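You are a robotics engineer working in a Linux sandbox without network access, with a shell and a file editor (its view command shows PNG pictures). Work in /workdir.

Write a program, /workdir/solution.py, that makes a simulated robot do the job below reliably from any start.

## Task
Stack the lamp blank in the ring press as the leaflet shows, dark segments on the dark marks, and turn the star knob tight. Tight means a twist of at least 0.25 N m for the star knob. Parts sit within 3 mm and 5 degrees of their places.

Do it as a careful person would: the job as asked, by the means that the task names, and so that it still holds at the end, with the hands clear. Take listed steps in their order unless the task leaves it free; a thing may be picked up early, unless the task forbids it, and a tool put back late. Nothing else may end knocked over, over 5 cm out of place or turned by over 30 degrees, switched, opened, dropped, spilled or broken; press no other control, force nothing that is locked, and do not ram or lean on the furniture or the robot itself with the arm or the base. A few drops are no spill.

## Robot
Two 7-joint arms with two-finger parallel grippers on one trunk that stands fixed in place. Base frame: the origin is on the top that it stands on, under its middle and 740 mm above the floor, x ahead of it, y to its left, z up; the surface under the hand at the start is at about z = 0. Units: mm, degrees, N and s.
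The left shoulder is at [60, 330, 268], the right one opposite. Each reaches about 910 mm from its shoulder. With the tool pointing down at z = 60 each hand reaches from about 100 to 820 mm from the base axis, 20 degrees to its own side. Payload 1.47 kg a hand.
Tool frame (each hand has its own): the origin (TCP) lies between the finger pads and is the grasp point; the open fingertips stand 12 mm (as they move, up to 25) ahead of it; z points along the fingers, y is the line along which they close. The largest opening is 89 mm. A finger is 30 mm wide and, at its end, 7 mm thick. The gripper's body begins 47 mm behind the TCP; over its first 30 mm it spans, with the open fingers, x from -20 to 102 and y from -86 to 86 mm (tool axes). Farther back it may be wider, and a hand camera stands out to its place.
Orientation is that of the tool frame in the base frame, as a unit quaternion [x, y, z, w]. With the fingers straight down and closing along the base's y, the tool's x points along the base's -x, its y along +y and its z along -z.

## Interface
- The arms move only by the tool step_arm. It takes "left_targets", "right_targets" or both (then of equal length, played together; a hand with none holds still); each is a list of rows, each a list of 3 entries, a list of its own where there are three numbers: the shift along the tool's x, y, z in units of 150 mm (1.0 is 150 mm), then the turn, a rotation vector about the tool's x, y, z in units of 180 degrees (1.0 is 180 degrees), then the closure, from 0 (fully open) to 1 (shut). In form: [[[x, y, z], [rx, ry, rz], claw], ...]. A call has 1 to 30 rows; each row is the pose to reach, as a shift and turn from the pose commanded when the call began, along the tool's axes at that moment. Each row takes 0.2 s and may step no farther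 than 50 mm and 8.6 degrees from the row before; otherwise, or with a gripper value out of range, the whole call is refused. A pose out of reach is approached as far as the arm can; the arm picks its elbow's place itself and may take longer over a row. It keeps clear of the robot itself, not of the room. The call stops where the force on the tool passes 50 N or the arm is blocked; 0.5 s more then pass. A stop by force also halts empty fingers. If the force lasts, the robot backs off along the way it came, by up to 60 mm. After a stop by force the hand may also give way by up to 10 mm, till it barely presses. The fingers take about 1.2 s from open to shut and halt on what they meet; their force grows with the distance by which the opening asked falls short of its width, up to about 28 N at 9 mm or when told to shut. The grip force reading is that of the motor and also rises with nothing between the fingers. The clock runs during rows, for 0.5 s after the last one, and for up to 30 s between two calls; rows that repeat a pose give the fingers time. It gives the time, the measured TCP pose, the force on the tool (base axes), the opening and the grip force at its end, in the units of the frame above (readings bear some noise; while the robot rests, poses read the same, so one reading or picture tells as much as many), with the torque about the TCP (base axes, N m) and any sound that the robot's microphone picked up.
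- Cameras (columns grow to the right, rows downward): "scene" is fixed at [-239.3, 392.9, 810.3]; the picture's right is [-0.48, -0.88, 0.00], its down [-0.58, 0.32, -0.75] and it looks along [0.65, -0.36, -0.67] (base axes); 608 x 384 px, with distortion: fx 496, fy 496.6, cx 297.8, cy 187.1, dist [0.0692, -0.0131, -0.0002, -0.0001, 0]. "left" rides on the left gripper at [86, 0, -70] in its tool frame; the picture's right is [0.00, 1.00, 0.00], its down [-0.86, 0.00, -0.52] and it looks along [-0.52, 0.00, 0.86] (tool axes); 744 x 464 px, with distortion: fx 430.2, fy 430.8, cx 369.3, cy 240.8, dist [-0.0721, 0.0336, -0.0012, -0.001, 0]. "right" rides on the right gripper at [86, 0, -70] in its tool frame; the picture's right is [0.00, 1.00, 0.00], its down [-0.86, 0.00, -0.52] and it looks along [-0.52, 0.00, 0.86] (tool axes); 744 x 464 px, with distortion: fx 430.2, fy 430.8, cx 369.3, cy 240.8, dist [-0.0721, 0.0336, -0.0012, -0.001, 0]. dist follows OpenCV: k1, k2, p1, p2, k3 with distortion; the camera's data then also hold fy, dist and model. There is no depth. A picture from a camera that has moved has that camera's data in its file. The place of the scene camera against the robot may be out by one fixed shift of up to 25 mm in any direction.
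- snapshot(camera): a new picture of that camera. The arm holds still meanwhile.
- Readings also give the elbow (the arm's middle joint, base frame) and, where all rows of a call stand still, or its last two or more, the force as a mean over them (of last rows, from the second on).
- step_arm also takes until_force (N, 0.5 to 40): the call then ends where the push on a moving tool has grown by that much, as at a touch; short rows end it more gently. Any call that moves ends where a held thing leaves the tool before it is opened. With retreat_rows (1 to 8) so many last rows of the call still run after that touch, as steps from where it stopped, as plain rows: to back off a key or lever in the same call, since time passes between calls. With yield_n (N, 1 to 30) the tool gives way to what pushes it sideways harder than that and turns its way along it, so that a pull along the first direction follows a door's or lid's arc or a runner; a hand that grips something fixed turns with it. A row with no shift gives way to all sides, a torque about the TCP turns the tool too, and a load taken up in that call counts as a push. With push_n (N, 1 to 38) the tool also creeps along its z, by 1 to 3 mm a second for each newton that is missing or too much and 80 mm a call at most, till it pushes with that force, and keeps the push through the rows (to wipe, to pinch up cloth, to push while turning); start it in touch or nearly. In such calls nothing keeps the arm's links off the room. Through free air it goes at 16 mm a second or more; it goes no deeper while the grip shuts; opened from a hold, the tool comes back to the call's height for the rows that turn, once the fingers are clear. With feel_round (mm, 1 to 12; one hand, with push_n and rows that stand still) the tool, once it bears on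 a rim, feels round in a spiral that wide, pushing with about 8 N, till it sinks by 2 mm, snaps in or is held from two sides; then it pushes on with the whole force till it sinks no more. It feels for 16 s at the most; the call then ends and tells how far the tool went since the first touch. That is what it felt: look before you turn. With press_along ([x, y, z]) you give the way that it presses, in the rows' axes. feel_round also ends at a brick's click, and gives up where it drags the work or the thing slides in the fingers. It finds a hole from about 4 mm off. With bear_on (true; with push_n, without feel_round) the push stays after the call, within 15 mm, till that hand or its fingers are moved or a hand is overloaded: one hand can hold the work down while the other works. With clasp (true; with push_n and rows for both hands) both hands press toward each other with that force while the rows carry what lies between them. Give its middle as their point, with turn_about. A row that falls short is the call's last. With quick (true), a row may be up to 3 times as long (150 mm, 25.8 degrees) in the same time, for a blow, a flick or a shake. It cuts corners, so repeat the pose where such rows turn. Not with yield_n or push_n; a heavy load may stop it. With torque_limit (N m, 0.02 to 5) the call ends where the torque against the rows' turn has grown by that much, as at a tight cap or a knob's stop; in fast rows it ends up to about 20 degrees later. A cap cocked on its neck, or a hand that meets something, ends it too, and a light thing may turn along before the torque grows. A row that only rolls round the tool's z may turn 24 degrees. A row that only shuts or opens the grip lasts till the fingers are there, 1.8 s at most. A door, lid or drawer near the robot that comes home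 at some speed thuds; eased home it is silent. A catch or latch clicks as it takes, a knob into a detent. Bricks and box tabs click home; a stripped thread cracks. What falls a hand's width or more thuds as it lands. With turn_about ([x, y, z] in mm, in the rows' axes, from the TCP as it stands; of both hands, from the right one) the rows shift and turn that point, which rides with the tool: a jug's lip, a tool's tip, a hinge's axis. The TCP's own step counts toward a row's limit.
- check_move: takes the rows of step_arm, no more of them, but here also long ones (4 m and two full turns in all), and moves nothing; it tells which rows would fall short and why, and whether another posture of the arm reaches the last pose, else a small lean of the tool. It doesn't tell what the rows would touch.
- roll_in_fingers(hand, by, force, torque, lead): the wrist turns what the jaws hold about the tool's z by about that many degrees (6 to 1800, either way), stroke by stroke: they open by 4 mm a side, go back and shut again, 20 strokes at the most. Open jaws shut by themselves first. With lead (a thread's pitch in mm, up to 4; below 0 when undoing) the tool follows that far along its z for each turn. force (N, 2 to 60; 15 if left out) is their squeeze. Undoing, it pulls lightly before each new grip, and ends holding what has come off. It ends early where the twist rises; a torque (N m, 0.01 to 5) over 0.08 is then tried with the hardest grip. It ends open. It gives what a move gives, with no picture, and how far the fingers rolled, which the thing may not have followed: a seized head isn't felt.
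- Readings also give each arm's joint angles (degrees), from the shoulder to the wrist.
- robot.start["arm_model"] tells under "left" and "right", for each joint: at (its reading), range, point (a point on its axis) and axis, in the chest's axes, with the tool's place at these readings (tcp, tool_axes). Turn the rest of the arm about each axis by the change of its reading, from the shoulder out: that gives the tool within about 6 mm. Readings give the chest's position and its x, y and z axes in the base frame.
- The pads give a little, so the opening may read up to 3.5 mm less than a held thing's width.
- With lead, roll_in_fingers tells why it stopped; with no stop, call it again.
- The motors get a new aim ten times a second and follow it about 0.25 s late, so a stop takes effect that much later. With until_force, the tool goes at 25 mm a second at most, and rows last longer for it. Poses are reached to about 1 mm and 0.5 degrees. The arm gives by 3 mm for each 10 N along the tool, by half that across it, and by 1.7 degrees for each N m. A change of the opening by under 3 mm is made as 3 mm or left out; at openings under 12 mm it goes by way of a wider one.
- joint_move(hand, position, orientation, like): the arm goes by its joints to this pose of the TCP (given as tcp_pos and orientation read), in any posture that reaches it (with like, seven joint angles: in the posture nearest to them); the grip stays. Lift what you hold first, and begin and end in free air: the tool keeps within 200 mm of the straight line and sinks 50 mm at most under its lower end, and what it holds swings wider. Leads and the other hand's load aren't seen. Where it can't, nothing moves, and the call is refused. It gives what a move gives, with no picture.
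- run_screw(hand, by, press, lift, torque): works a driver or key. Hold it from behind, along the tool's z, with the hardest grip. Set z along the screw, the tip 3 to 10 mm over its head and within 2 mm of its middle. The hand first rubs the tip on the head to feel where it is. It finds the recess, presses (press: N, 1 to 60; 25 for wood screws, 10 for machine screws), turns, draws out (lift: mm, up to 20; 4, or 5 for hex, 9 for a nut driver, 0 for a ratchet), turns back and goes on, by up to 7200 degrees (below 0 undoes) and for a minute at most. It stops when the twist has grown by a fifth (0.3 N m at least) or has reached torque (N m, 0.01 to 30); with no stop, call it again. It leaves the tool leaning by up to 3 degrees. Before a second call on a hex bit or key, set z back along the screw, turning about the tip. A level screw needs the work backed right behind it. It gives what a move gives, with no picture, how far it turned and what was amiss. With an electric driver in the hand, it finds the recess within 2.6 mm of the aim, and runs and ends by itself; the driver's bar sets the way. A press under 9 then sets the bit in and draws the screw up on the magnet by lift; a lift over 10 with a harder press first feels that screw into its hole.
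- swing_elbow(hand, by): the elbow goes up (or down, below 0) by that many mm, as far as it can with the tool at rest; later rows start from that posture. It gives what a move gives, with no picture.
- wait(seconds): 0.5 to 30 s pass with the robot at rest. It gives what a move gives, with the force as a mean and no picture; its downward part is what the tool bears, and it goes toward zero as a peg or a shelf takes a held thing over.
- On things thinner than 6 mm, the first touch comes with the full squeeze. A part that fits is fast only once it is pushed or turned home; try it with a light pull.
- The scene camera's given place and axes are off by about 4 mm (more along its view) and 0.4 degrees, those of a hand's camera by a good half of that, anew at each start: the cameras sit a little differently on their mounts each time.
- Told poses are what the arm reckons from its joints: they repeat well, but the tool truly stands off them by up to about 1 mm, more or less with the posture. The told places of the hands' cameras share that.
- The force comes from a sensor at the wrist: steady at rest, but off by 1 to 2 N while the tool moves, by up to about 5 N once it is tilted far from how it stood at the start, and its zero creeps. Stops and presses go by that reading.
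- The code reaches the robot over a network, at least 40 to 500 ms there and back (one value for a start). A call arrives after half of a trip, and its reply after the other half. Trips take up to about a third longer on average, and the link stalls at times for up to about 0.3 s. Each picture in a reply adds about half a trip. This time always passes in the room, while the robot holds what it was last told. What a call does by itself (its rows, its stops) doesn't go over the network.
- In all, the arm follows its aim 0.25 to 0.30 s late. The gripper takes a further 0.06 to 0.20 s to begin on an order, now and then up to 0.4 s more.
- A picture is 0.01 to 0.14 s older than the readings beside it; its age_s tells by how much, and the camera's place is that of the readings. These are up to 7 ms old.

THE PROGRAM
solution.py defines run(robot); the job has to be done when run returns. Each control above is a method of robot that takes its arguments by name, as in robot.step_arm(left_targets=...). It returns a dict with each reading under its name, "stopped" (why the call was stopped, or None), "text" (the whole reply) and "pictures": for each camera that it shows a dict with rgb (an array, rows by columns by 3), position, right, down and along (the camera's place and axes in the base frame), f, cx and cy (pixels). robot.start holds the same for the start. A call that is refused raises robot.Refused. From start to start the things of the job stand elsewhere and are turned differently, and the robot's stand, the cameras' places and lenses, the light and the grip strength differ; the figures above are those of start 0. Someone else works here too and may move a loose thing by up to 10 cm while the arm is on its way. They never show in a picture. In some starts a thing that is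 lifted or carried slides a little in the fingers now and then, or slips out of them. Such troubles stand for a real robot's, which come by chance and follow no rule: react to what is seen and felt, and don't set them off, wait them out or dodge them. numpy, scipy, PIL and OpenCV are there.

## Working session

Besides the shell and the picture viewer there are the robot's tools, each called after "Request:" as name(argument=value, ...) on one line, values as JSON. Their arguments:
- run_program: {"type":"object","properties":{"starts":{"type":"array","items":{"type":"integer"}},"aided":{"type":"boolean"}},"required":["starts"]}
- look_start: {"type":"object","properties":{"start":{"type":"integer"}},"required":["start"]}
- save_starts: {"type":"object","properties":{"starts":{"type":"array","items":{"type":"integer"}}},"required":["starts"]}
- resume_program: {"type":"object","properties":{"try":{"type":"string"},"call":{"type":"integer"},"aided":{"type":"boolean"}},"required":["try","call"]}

Start 0 reads:
t: 0.0
left_tcp_pos: [406.0, 222.1, 405.5]
left_orientation: [0.0, 1.0, -0.001, -0.001]
left_wrist_force: [0.0, 0.0, 0.0]
left_wrist_torque: [0.0, 0.0, 0.0]
left_opening: 88.9
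left_grip_force: 0.2
left_joint angles: [76.2, -30.5, -40.8, 107.1, -19.4, 96.6, -142.6]
left_elbow: [66.0, 449.0, 541.0]
right_tcp_pos: [373.3, -118.0, 422.6]
right_orientation: [0.0, 1.0, -0.001, 0.0]
right_wrist_force: [0.0, 0.0, 0.0]
right_wrist_torque: [0.0, 0.0, 0.0]
right_opening: 88.9
right_grip_force: 0.0
right_joint angles: [55.3, -17.3, -16.6, 101.6, -5.0, 95.1, -141.0]
right_elbow: [49.9, -371.0, 563.1]
chest position: [-0.2, -0.1, 268.0]
chest axes: [[1.0, -0.0004, 0.0], [0.0004, 1.0, 0.0], [0.0, 0.0, 1.0]]
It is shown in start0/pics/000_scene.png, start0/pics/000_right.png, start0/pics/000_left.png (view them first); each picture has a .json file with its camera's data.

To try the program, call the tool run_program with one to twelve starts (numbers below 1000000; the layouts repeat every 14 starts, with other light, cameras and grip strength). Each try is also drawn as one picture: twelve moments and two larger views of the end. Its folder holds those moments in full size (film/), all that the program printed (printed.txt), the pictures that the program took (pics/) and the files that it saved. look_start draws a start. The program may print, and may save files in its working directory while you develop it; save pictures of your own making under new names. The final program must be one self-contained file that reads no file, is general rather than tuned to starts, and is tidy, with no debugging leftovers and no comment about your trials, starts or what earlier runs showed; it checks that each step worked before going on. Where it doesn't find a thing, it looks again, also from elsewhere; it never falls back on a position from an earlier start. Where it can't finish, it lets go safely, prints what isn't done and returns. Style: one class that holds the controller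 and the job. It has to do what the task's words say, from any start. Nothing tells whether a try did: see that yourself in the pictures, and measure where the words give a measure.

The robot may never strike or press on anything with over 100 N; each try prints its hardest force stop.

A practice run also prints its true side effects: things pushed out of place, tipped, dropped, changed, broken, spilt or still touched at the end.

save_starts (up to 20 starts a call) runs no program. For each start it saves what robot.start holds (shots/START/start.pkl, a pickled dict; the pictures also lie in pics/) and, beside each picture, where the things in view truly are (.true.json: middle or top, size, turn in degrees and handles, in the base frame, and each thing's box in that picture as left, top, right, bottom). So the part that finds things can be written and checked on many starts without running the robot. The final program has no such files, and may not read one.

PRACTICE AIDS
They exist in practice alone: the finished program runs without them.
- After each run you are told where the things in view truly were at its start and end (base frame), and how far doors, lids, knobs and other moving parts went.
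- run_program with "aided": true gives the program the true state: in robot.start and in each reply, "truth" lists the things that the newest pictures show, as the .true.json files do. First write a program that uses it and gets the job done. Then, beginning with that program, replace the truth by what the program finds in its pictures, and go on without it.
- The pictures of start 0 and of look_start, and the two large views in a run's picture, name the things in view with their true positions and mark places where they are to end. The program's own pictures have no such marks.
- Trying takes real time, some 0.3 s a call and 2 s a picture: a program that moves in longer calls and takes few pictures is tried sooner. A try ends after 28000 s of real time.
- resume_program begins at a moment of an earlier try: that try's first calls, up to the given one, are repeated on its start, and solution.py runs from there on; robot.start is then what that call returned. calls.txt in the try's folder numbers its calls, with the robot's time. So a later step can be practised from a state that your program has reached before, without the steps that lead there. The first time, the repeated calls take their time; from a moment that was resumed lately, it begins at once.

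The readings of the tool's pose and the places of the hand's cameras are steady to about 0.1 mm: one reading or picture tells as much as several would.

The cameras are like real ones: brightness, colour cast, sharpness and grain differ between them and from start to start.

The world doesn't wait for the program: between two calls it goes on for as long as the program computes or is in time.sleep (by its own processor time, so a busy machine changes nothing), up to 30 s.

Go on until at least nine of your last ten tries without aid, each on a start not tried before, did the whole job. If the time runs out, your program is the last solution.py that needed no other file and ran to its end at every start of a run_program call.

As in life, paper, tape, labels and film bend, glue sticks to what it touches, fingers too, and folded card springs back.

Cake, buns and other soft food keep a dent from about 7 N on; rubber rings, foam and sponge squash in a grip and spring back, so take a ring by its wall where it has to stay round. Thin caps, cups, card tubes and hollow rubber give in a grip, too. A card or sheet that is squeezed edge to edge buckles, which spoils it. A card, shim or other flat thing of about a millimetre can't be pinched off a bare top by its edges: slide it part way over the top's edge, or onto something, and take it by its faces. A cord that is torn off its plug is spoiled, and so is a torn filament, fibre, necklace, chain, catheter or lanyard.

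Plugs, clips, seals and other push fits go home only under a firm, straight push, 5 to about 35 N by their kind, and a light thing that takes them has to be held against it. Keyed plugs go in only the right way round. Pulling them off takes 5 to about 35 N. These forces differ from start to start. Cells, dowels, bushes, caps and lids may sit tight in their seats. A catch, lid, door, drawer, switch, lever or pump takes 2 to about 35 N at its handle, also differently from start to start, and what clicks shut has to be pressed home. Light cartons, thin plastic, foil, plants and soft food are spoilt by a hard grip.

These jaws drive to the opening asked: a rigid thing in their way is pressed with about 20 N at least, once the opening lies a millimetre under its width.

```bash
cd /workdir; ls -laR . | head -50; cat start0/pics/*.json
```

```text
.:
total 16
drwxr-xr-x  4 agent agent 4096 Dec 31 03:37 .
drwxr-xr-x 22 root  root  4096 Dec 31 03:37 ..
drwxr-xr-x  2 agent agent 4096 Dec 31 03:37 pics
drwxr-xr-x  3 agent agent 4096 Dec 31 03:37 start0

./pics:
total 8
drwxr-xr-x 2 agent agent 4096 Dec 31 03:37 .
drwxr-xr-x 4 agent agent 4096 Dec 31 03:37 ..

./start0:
total 12
drwxr-xr-x 3 agent agent 4096 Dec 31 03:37 .
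drwxr-xr-x 4 agent agent 4096 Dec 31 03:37 ..
drwxr-xr-x 2 agent agent 4096 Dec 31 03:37 pics

./start0/pics:
total 1284
drwxr-xr-x 2 agent agent   4096 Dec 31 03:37 .
drwxr-xr-x 3 agent agent   4096 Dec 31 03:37 ..
-rw-r--r-- 1 agent agent    270 Jan  1  1970 000_left.json
-rw-r--r-- 1 agent agent 450914 Jan  1  1970 000_left.png
-rw-r--r-- 1 agent agent    272 Jan  1  1970 000_right.json
-rw-r--r-- 1 agent agent 509611 Jan  1  1970 000_right.png
-rw-r--r-- 1 agent agent    277 Jan  1  1970 000_scene.json
-rw-r--r-- 1 agent agent 326193 Jan  1  1970 000_scene.png
{"position": [319.4, 222.6, 474.9], "right": [0.0004, 1.0, -0.0024], "down": [0.8572, 0.0009, 0.515], "along": [0.515, -0.0022, -0.8572], "f": 430.2, "cx": 369.3, "cy": 240.8, "fy": 430.8, "dist": [-0.0721, 0.0336, -0.0012, -0.001, 0], "model": "radial", "age_s": 0.139}{"position": [288.1, -117.9, 493.9], "right": [0.0006, 1.0, -0.0031], "down": [0.8564, 0.0012, 0.5164], "along": [0.5164, -0.003, -0.8564], "f": 430.2, "cx": 369.3, "cy": 240.8, "fy": 430.8, "dist": [-0.0721, 0.0336, -0.0012, -0.001, 0], "model": "radial", "age_s": 0.125}{"position": [-239.3, 392.9, 810.3], "right": [-0.4834, -0.8754, 0.0], "down": [-0.5823, 0.3215, -0.7467], "along": [0.6537, -0.3609, -0.6652], "f": 496.0, "cx": 297.8, "cy": 187.1, "fy": 496.6, "dist": [0.0692, -0.0131, -0.0002, -0.0001, 0], "model": "radial", "age_s": 0.108}
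```

View /workdir/start0/pics/000_scene.png

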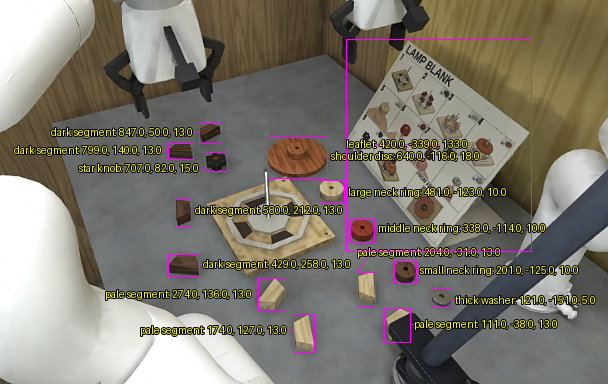

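View /workdir/start0/pics/000_right.png

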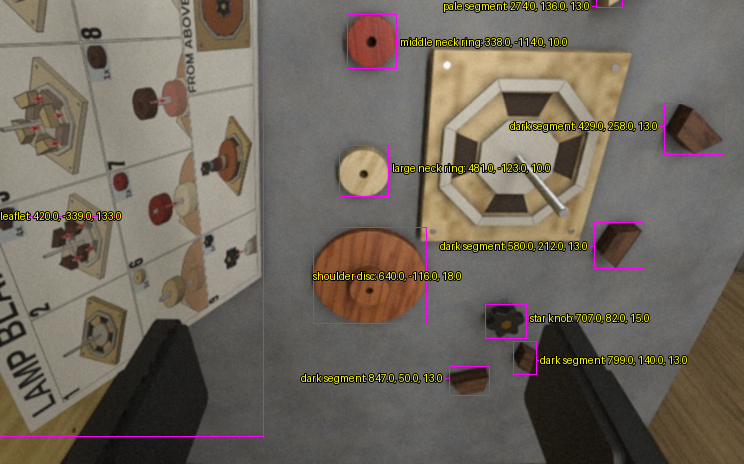

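View /workdir/start0/pics/000_left.png

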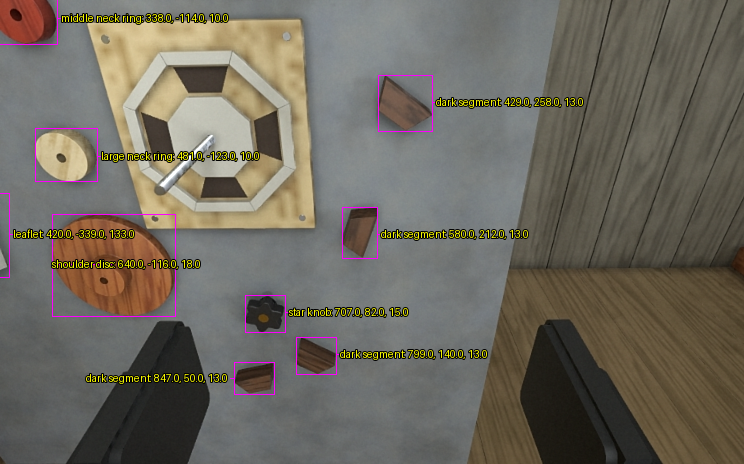

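Request:
save_starts(starts=[0,1,2,3,4,5,6,7,8,9,10,11,12,13])

```text
shots/0: start.pkl, pics/000_scene.true.json, pics/000_right.true.json, pics/000_left.true.json
shots/1: start.pkl, pics/000_scene.true.json, pics/000_right.true.json, pics/000_left.true.json
shots/2: start.pkl, pics/000_scene.true.json, pics/000_right.true.json, pics/000_left.true.json
shots/3: start.pkl, pics/000_scene.true.json, pics/000_right.true.json, pics/000_left.true.json
shots/4: start.pkl, pics/000_scene.true.json, pics/000_right.true.json, pics/000_left.true.json
shots/5: start.pkl, pics/000_scene.true.json, pics/000_right.true.json, pics/000_left.true.json
shots/6: start.pkl, pics/000_scene.true.json, pics/000_right.true.json, pics/000_left.true.json
shots/7: start.pkl, pics/000_scene.true.json, pics/000_right.true.json, pics/000_left.true.json
shots/8: start.pkl, pics/000_scene.true.json, pics/000_right.true.json, pics/000_left.true.json
shots/9: start.pkl, pics/000_scene.true.json, pics/000_right.true.json, pics/000_left.true.json
shots/10: start.pkl, pics/000_scene.true.json, pics/000_right.true.json, pics/000_left.true.json
shots/11: start.pkl, pics/000_scene.true.json, pics/000_right.true.json, pics/000_left.true.json
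shots/12: start.pkl, pics/000_scene.true.json, pics/000_right.true.json, pics/000_left.true.json
shots/13: start.pkl, pics/000_scene.true.json, pics/000_right.true.json, pics/000_left.true.json
```

```bash
cd /workdir; nproc; free -g; python3 -c "import sys,cv2,scipy,numpy;print(sys.version,cv2.__version__,scipy.__version__,numpy.__version__)"; pip list 2>/dev/null
```

```text
2
               total        used        free      shared  buff/cache   available
Mem:               3           0           3           0           0           3
Swap:              0           0           0
3.13.15 (main, Aug  5 2026, 12:25:43) [GCC 15.3.0] 4.12.0 1.16.1 2.3.5
```

```bash
cd /workdir; ls shots/0 shots/0/pics; cat shots/0/pics/000_scene.true.json; python3 -c "
import pickle
s=pickle.load(open('shots/0/start.pkl','rb'))
for k,v in s.items():
    if k=='pictures':
        for c,p in v.items(): print(c,{a:(b.shape if a=='rgb' else b) for a,b in p.items()})
    else: print(k,repr(v))
"
```

```text
shots/0:
pics
start.pkl

shots/0/pics:
000_left.json
000_left.png
000_left.true.json
000_right.json
000_right.png
000_right.true.json
000_scene.json
000_scene.png
000_scene.true.json
{"time_s": 0.0, "things": [{"name": "dark segment", "centre": [429.0, 258.0, 13.0], "size": [62.0, 30.0, 26.0], "yaw": -126.0, "tilt": 0, "foot_top_z": [0.0, 26.0], "box": [168, 254, 199, 276]}, {"name": "pale segment", "centre": [274.0, 136.0, 13.0], "size": [62.0, 30.0, 26.0], "yaw": 121.0, "tilt": 0, "foot_top_z": [0.0, 26.0], "box": [258, 278, 285, 310]}, {"name": "dark segment", "centre": [799.0, 140.0, 13.0], "size": [62.0, 30.0, 26.0], "yaw": -124.0, "tilt": 0, "foot_top_z": [0.0, 26.0], "box": [168, 143, 193, 159]}, {"name": "pale segment", "centre": [174.0, 127.0, 13.0], "size": [62.0, 30.0, 26.0],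 "yaw": -20.0, "tilt": 0, "foot_top_z": [0.0, 26.0], "box": [293, 314, 314, 352]}, {"name": "dark segment", "centre": [580.0, 212.0, 13.0], "size": [62.0, 30.0, 26.0], "yaw": 163.0, "tilt": 0, "foot_top_z": [0.0, 26.0], "box": [175, 199, 191, 226]}, {"name": "pale segment", "centre": [204.0, -31.0, 13.0], "size": [62.0, 30.0, 26.0], "yaw": -32.0, "tilt": 0, "foot_top_z": [0.0, 26.0], "box": [357, 272, 375, 306]}, {"name": "dark segment", "centre": [847.0, 50.0, 13.0], "size": [62.0, 30.0, 26.0], "yaw": -74.0, "tilt": 0, "foot_top_z": [0.0, 26.0], "box": [199, 123, 221, 143]}, {"name": "pale segment", "centre": [111.0, -38.0, 13.0], "size": [62.0, 30.0, 26.0], "yaw": -82.0, "tilt": 0, "foot_top_z": [0.0, 26.0], "box": [384, 308, 410, 342]}, {"name": "shoulder disc", "centre": [640.0, -116.0, 18.0], "size": [156.0, 156.0, 36.0], "yaw": 172.0, "tilt": 0, "foot_top_z": [0.0, 36.0], "box": [267, 137, 327, 178]}, {"name": "large neck ring", "centre": [481.0, -123.0, 10.0], "size": [58.0, 58.0, 20.0], "yaw": 152.0, "tilt": 0, "foot_top_z": [0.0, 20.0], "box": [319, 180, 344, 202]}, {"name": "middle neck ring", "centre": [338.0, -114.0, 10.0], "size": [50.0, 50.0, 20.0], "yaw": -173.0, "tilt": 0, "foot_top_z": [0.0, 20.0], "box": [350, 219, 374, 242]}, {"name": "small neck ring", "centre": [201.0, -125.0, 10.0], "size": [42.0, 42.0, 20.0], "yaw": -23.0, "tilt": 0, "foot_top_z": [0.0, 20.0], "box": [394, 261, 416, 283]}, {"name": "thick washer", "centre": [121.0, -151.0, 5.0], "size": [36.0, 36.0, 9.0], "yaw": -119.0, "tilt": 0, "foot_top_z": [0.0, 9.0], "box": [431, 288, 451, 307]}, {"name": "star knob", "centre": [707.0, 82.0, 15.0], "size": [56.0, 55.0, 30.0], "yaw": -15.0, "tilt": 0, "foot_top_z": [0.0, 30.0], "box": [205, 152, 227, 171]}, {"name": "leaflet", "centre": [420.0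, -339.0, 133.0], "size": [420.0, 193.0, 265.0], "yaw": 174.0, "tilt": 0, "foot_top_z": [0.0, 265.0], "box": [346, 39, 531, 251]}]}stopped None
text 't: 0.0\nleft_tcp_pos: [406.0, 222.1, 405.5]\nleft_orientation: [0.0, 1.0, -0.001, -0.001]\nleft_wrist_force: [0.0, 0.0, 0.0]\nleft_wrist_torque: [0.0, 0.0, 0.0]\nleft_opening: 88.9\nleft_grip_force: 0.2\nleft_joint angles: [76.2, -30.5, -40.8, 107.1, -19.4, 96.6, -142.6]\nleft_elbow: [66.0, 449.0, 541.0]\nright_tcp_pos: [373.3, -118.0, 422.6]\nright_orientation: [0.0, 1.0, -0.001, 0.0]\nright_wrist_force: [0.0, 0.0, 0.0]\nright_wrist_torque: [0.0, 0.0, 0.0]\nright_opening: 88.9\nright_grip_force: 0.0\nright_joint angles: [55.3, -17.3, -16.6, 101.6, -5.0, 95.1, -141.0]\nright_elbow: [49.9, -371.0, 563.1]\nchest position: [-0.2, -0.1, 268.0]\nchest axes: [[1.0, -0.0004, 0.0], [0.0004, 1.0, 0.0], [0.0, 0.0, 1.0]]'
t 0.0
left_tcp_pos [406.0, 222.1, 405.5]
left_orientation [0.0, 1.0, -0.001, -0.001]
left_wrist_force [0.0, 0.0, 0.0]
left_wrist_torque [0.0, 0.0, 0.0]
left_opening 88.9
left_grip_force 0.2
left_joint angles [76.2, -30.5, -40.8, 107.1, -19.4, 96.6, -142.6]
left_elbow [66.0, 449.0, 541.0]
right_tcp_pos [373.3, -118.0, 422.6]
right_orientation [0.0, 1.0, -0.001, 0.0]
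right_wrist_force [0.0, 0.0, 0.0]
right_wrist_torque [0.0, 0.0, 0.0]
right_opening 88.9
right_grip_force 0.0
right_joint angles [55.3, -17.3, -16.6, 101.6, -5.0, 95.1, -141.0]
right_elbow [49.9, -371.0, 563.1]
chest position [-0.2, -0.1, 268.0]
chest axes [[1.0, -0.0004, 0.0], [0.0004, 1.0, 0.0], [0.0, 0.0, 1.0]]
scene {'position': array([-239.3,  392.9,  810.3]), 'right': array([-0.4834, -0.8754,  0.    ]), 'down': array([-0.5823,  0.3215, -0.7467]), 'along': array([ 0.6537, -0.3609, -0.6652]), 'f': 496.0, 'cx': 297.8, 'cy': 187.1, 'fy': 496.6, 'dist': array([ 0.0692, -0.0131, -0.0002, -0.0001,  0.    ]), 'model': 'radial', 'age_s': 0.108, 'rgb': (384, 608, 3)}
right {'position': array([ 288.1, -117.9,  493.9]), 'right': array([ 6.0e-04,  1.0e+00, -3.1e-03]), 'down': array([0.8564, 0.0012, 0.5164]), 'along': array([ 0.5164, -0.003 , -0.8564]), 'f': 430.2, 'cx': 369.3, 'cy': 240.8, 'fy': 430.8, 'dist': array([-0.0721,  0.0336, -0.0012, -0.001 ,  0.    ]), 'model': 'radial', 'age_s': 0.125, 'rgb': (464, 744, 3)}
left {'position': array([319.4, 222.6, 474.9]), 'right': array([ 4.0e-04,  1.0e+00, -2.4e-03]), 'down': array([0.8572, 0.0009, 0.515 ]), 'along': array([ 0.515 , -0.0022, -0.8572]), 'f': 430.2, 'cx': 369.3, 'cy': 240.8, 'fy': 430.8, 'dist': array([-0.0721,  0.0336, -0.0012, -0.001 ,  0.    ]), 'model': 'radial', 'age_s': 0.139, 'rgb': (464, 744, 3)}
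arm_model {'left': {'at': [76.25, -30.51, -40.8, 107.09, -19.38, 96.55, -142.63], 'range': [[-175.0, 175.0], [-116.0, 118.0], [-175.0, 175.0], [-3.0, 181.0], [-175.0, 175.0], [-95.0, 178.0], [-175.0, 175.0]], 'point': [[60.0, 330.0, 0.0], [60.0, 330.0, 0.0], [24.6, 474.5, 252.5], [66.1, 449.4, 272.6], [345.8, 268.8, 384.3], [345.8, 268.8, 384.3], [406.1, 222.6, 287.3]], 'axis': [[0.0, 0.0, -1.0], [0.9713, 0.2377, 0.0], [0.1207, -0.4932, -0.8615], [0.6016, 0.7267, -0.3317], [-0.7903, 0.602, -0.1142], [0.6062, 0.7953, -0.0022], [0.0012, 0.0018, 1.0]], 'slides': [False, False, False, False, False, False, False], 'tcp': [405.9, 222.3, 137.5], 'tool_axes': [[-1.0, -0.0009, 0.0012], [-0.0009, 1.0, -0.0018], [-0.0012, -0.0018, -1.0]]}, 'right': {'at': [55.35, -17.27, -16.59, 101.56, -5.01, 95.09, -141.03], 'range': [[-175.0, 175.0], [-116.0, 118.0], [-175.0, 175.0], [-3.0, 181.0], [-175.0, 175.0], [-95.0, 178.0], [-175.0, 175.0]], 'point': [[60.0, -330.0, 0.0], [60.0, -330.0, 0.0], [10.6, -401.5, 279.8], [50.2, -370.5, 294.8], [314.1, -165.0, 401.6], [314.1, -165.0, 401.6], [373.2, -117.4, 304.5]], 'axis': [[0.0, 0.0, 1.0], [-0.8226, 0.5686, 0.0], [-0.1688, -0.2442, 0.9549], [-0.6334, 0.7692, 0.0847], [0.7737, 0.6275, 0.0874], [-0.6298, 0.7768, -0.0022], [0.0003, -0.0026, -1.0]], 'slides': [False, False, False, False, False, False, False], 'tcp': [373.2, -117.8, 154.7], 'tool_axes': [[-1.0, -0.0011, -0.0003], [-0.0011, 1.0, -0.0026], [0.0003, -0.0026, -1.0]]}}
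```

```bash
cd /workdir; python3 -c "
import cv2,numpy as np
ims=[cv2.imread(f'shots/{i}/pics/000_scene.png') for i in range(14)]
ims+= [np.zeros_like(ims[0])]
cv2.imwrite('pics/sc_a.png',np.vstack([np.hstack(ims[i:i+3]) for i in range(0,9,3)]))
cv2.imwrite('pics/sc_b.png',np.vstack([np.hstack(ims[i:i+3]) for i in range(9,15,3)]))
"
```

```text
(no output)
```

View /workdir/pics/sc_a.png

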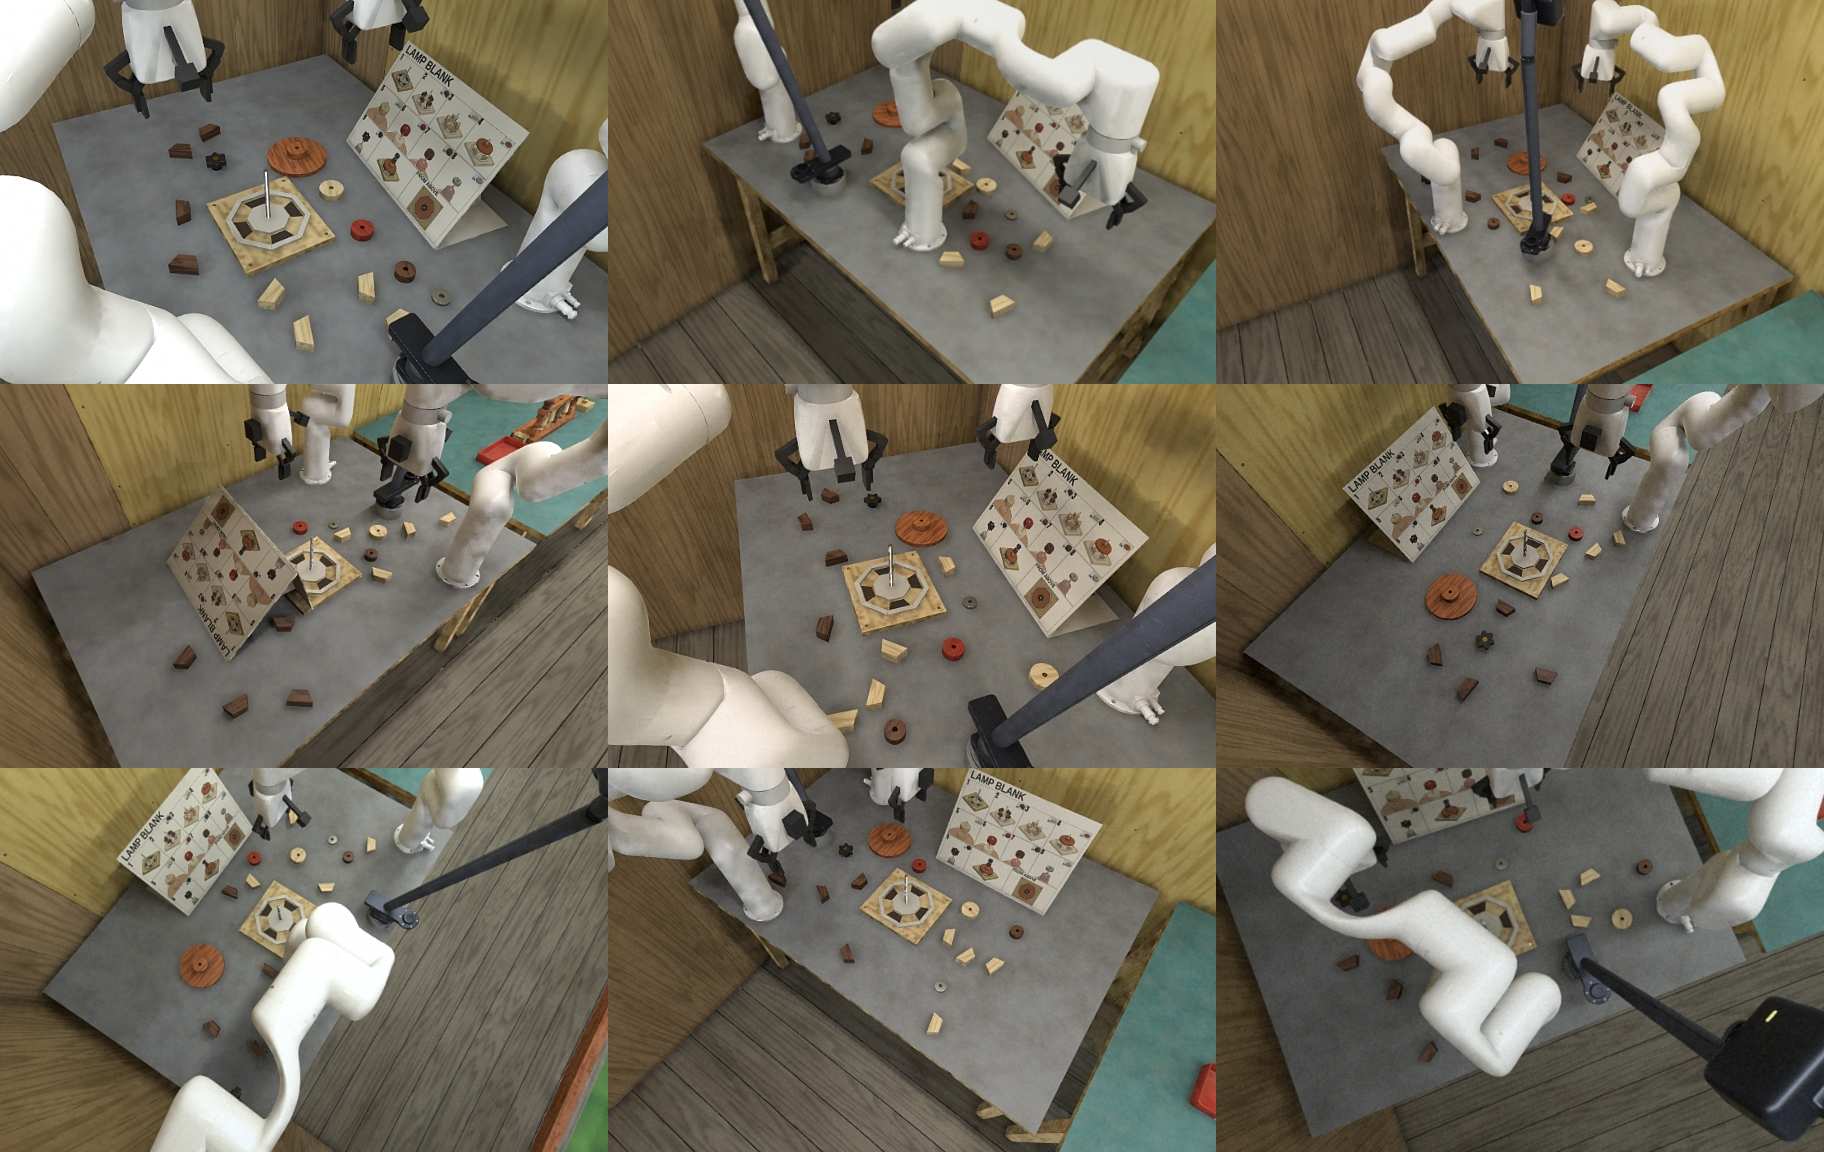

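View /workdir/pics/sc_b.png

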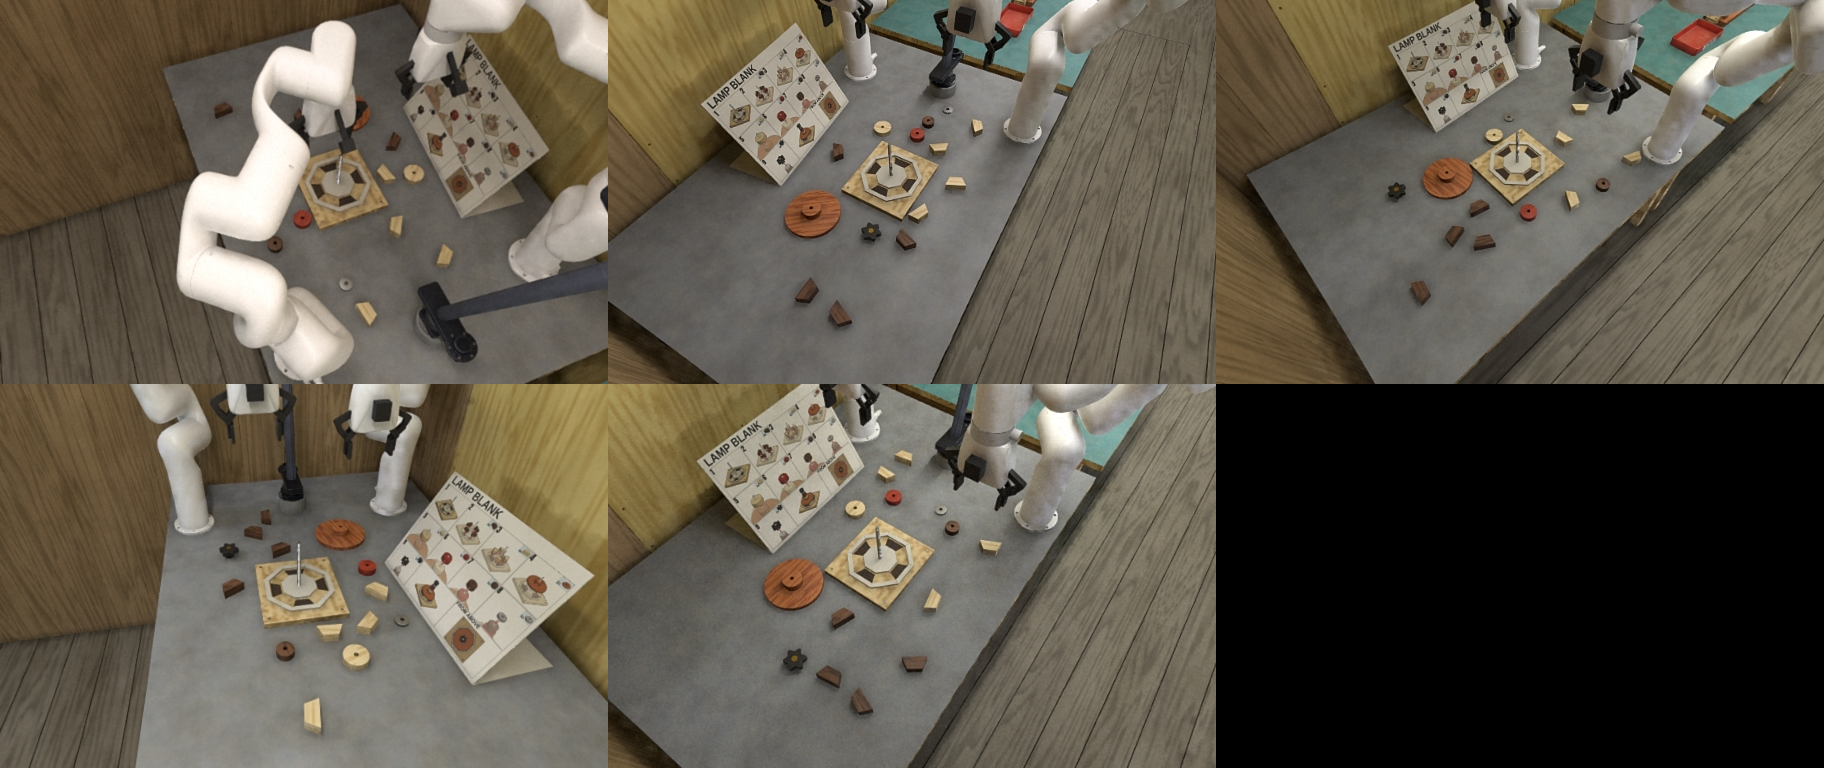

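```bash
cd /workdir; cat > lay.py <<'E'
import json,pickle,cv2,numpy as np,sys
def things(s):
    out=[]
    for c in ['scene','left','right']:
        for t in json.load(open(f'shots/{s}/pics/000_{c}.true.json'))['things']:
            if not any(o['name']==t['name'] and o['centre']==t['centre'] for o in out): out.append(t)
    return out
if __name__=='__main__':
  ims=[]
  for s in range(14):
    T=things(s); st=pickle.load(open(f'shots/{s}/start.pkl','rb'))
    im=np.full((460,460,3),255,np.uint8)
    P=lambda x,y:(int(230-y*0.33),int(360-x*0.33))
    for t in T:
        x,y,z=t['centre'];a,b,_=t['size']
        col={'dark':(20,40,80),'pale':(100,200,230),'shou':(0,100,220),'larg':(0,200,200),'midd':(0,0,255),'smal':(60,60,120),'thic':(128,128,128),'star':(0,0,0),'leaf':(200,100,0)}.get(t['name'][:4],(0,255,0))
        if t['name'][:4] in('dark','pale','leaf') or col==(0,255,0):
            r=np.radians(t['yaw']);c,sn=np.cos(r),np.sin(r)
            pts=[P(x+c*u*a/2-sn*v*b/2,y+sn*u*a/2+c*v*b/2) for u,v in[(-1,-1),(1,-1),(1,1),(-1,1)]]
            cv2.polylines(im,[np.array(pts)],True,col,2)
        else: cv2.circle(im,P(x,y),int(a/2*.33),col,-1)
    for h in['left','right']:
        p=st['arm_model'][h]['point'][0]; c=st['chest position']
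        cv2.circle(im,P(p[0]+c[0],p[1]+c[1]),20,(0,160,0),2)
        q=st[h+'_tcp_pos']; cv2.drawMarker(im,P(q[0],q[1]),(0,160,0))
    cv2.drawMarker(im,P(0,0),(255,0,255))
    cv2.putText(im,f'{s} n={len(T)}',(5,20),0,.6,(0,0,0)); cv2.rectangle(im,(0,0),(459,459),(0,0,0))
    ims.append(im)
    print(s,st['left_tcp_pos'],st['left_orientation'],st['right_tcp_pos'],st['right_orientation'],st['chest position'],st['arm_model']['left']['point'][0],[ (t['name'],t['centre'],t['yaw']) for t in T if t['name']=='leaflet'], {t['name'] for t in T if t['name'][:4] not in('dark','pale','shou','larg','midd','smal','thic','star','leaf')})
  ims+=[np.zeros_like(ims[0])]*2
  cv2.imwrite('pics/lay.png',np.vstack([np.hstack(ims[i:i+4]) for i in range(0,16,4)]))
E
python3 lay.py; python3 -c "
import cv2,numpy as np
ims=[cv2.resize(cv2.imread(f'shots/{i}/pics/000_{c}.png'),None,fx=.6,fy=.6,interpolation=cv2.INTER_AREA) for i in range(14) for c in ['left','right']]
cv2.imwrite('pics/h_a.png',np.vstack([np.hstack(ims[i:i+4]) for i in range(0,28,4)]))
"
```

```text
0 [406.0, 222.1, 405.5] [0.0, 1.0, -0.001, -0.001] [373.3, -118.0, 422.6] [0.0, 1.0, -0.001, 0.0] [-0.2, -0.1, 268.0] [60.0, 330.0, 0.0] [('leaflet', [420.0, -339.0, 133.0], 174.0)] set()
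1 [320.5, -5.4, 446.7] [0.0, 1.0, -0.001, 0.0] [68.0, -730.6, 367.5] [0.0, 1.0, 0.0, 0.0] [0.1, 0.1, 267.9] [60.0, 330.0, 0.0] [] set()
2 [306.2, 244.1, 425.6] [0.0, 1.0, 0.0, 0.0] [383.3, -82.5, 405.9] [-0.001, 1.0, -0.001, 0.001] [0.2, -0.1, 268.1] [60.0, 330.0, 0.0] [('leaflet', [499.0, -210.0, 133.0], -141.0)] set()
3 [314.6, 233.2, 389.0] [0.0, 1.0, -0.001, 0.002] [460.8, -43.8, 359.9] [0.001, 1.0, 0.0, 0.0] [-0.0, -0.0, 268.1] [60.0, 330.0, 0.0] [('leaflet', [633.0, -52.0, 87.0], -95.0)] set()
4 [352.6, 170.9, 410.9] [0.0, 1.0, 0.0, 0.0] [420.6, -193.4, 362.5] [0.0, 1.0, 0.0, 0.0] [-0.0, 0.0, 267.9] [60.0, 330.0, 0.0] [('leaflet', [421.0, -342.0, 133.0], 180.0)] set()
5 [348.0, 179.6, 408.3] [0.001, 1.0, -0.001, 0.0] [370.0, -129.2, 369.5] [0.001, 1.0, 0.0, 0.0] [-0.1, 0.0, 268.1] [60.0, 330.0, 0.0] [('leaflet', [393.0, -357.0, 133.0], -180.0)] set()
6 [68.9, 730.3, 433.6] [-0.001, 1.0, 0.001, 0.0] [385.8, 67.1, 348.9] [0.0, 1.0, 0.0, 0.0] [-0.1, 0.2, 268.0] [60.0, 330.0, 0.0] [('leaflet', [682.0, 167.0, 133.0], -90.0)] set()
7 [390.5, 30.1, 321.1] [0.0, 1.0, 0.0, 0.001] [336.7, -317.1, 412.9] [-0.001, 1.0, 0.001, 0.001] [0.1, 0.1, 267.9] [60.0, 330.0, 0.0] [('leaflet', [614.0, 271.0, 133.0], 0.0)] set()
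8 [341.0, 391.3, 380.3] [0.0, 1.0, 0.0, 0.0] [389.1, 44.8, 341.8] [0.0, 1.0, 0.0, 0.0] [-0.0, 0.0, 268.0] [60.0, 330.0, 0.0] [('leaflet', [606.0, 152.0, 133.0], -94.0)] set()
9 [360.2, 153.9, 404.4] [0.001, 1.0, 0.0, 0.0] [381.5, -88.1, 443.5] [0.0, 1.0, 0.0, 0.0] [-0.0, -0.0, 267.9] [60.0, 330.0, 0.0] [('leaflet', [438.0, -338.0, 133.0], 175.0)] set()
10 [338.8, 195.8, 408.7] [0.002, 1.0, -0.002, 0.0] [374.4, -113.4, 407.1] [0.0, 1.0, 0.001, 0.0] [-0.2, 0.0, 268.0] [60.0, 330.0, 0.0] [('leaflet', [449.0, -338.0, 133.0], -174.0)] set()
11 [426.9, 259.2, 407.3] [-0.001, 1.0, 0.0, 0.001] [370.2, -126.3, 356.9] [-0.001, 1.0, -0.002, 0.0] [-0.1, -0.0, 267.9] [60.0, 330.0, 0.0] [('leaflet', [368.0, -355.0, 133.0], -176.0)] set()
12 [373.5, 116.9, 347.6] [0.0, 1.0, 0.0, 0.0] [368.1, -135.4, 397.8] [0.0, 1.0, 0.0, 0.001] [0.1, 0.2, 268.0] [60.0, 330.0, 0.0] [('leaflet', [566.0, 322.0, 133.0], 5.0)] set()
13 [377.2, 269.0, 343.7] [-0.001, 1.0, 0.0, 0.0] [386.9, -60.5, 405.9] [-0.001, 1.0, -0.002, 0.0] [0.2, 0.0, 267.8] [60.0, 330.0, 0.0] [('leaflet', [402.0, -308.0, 133.0], -179.0)] set()
```

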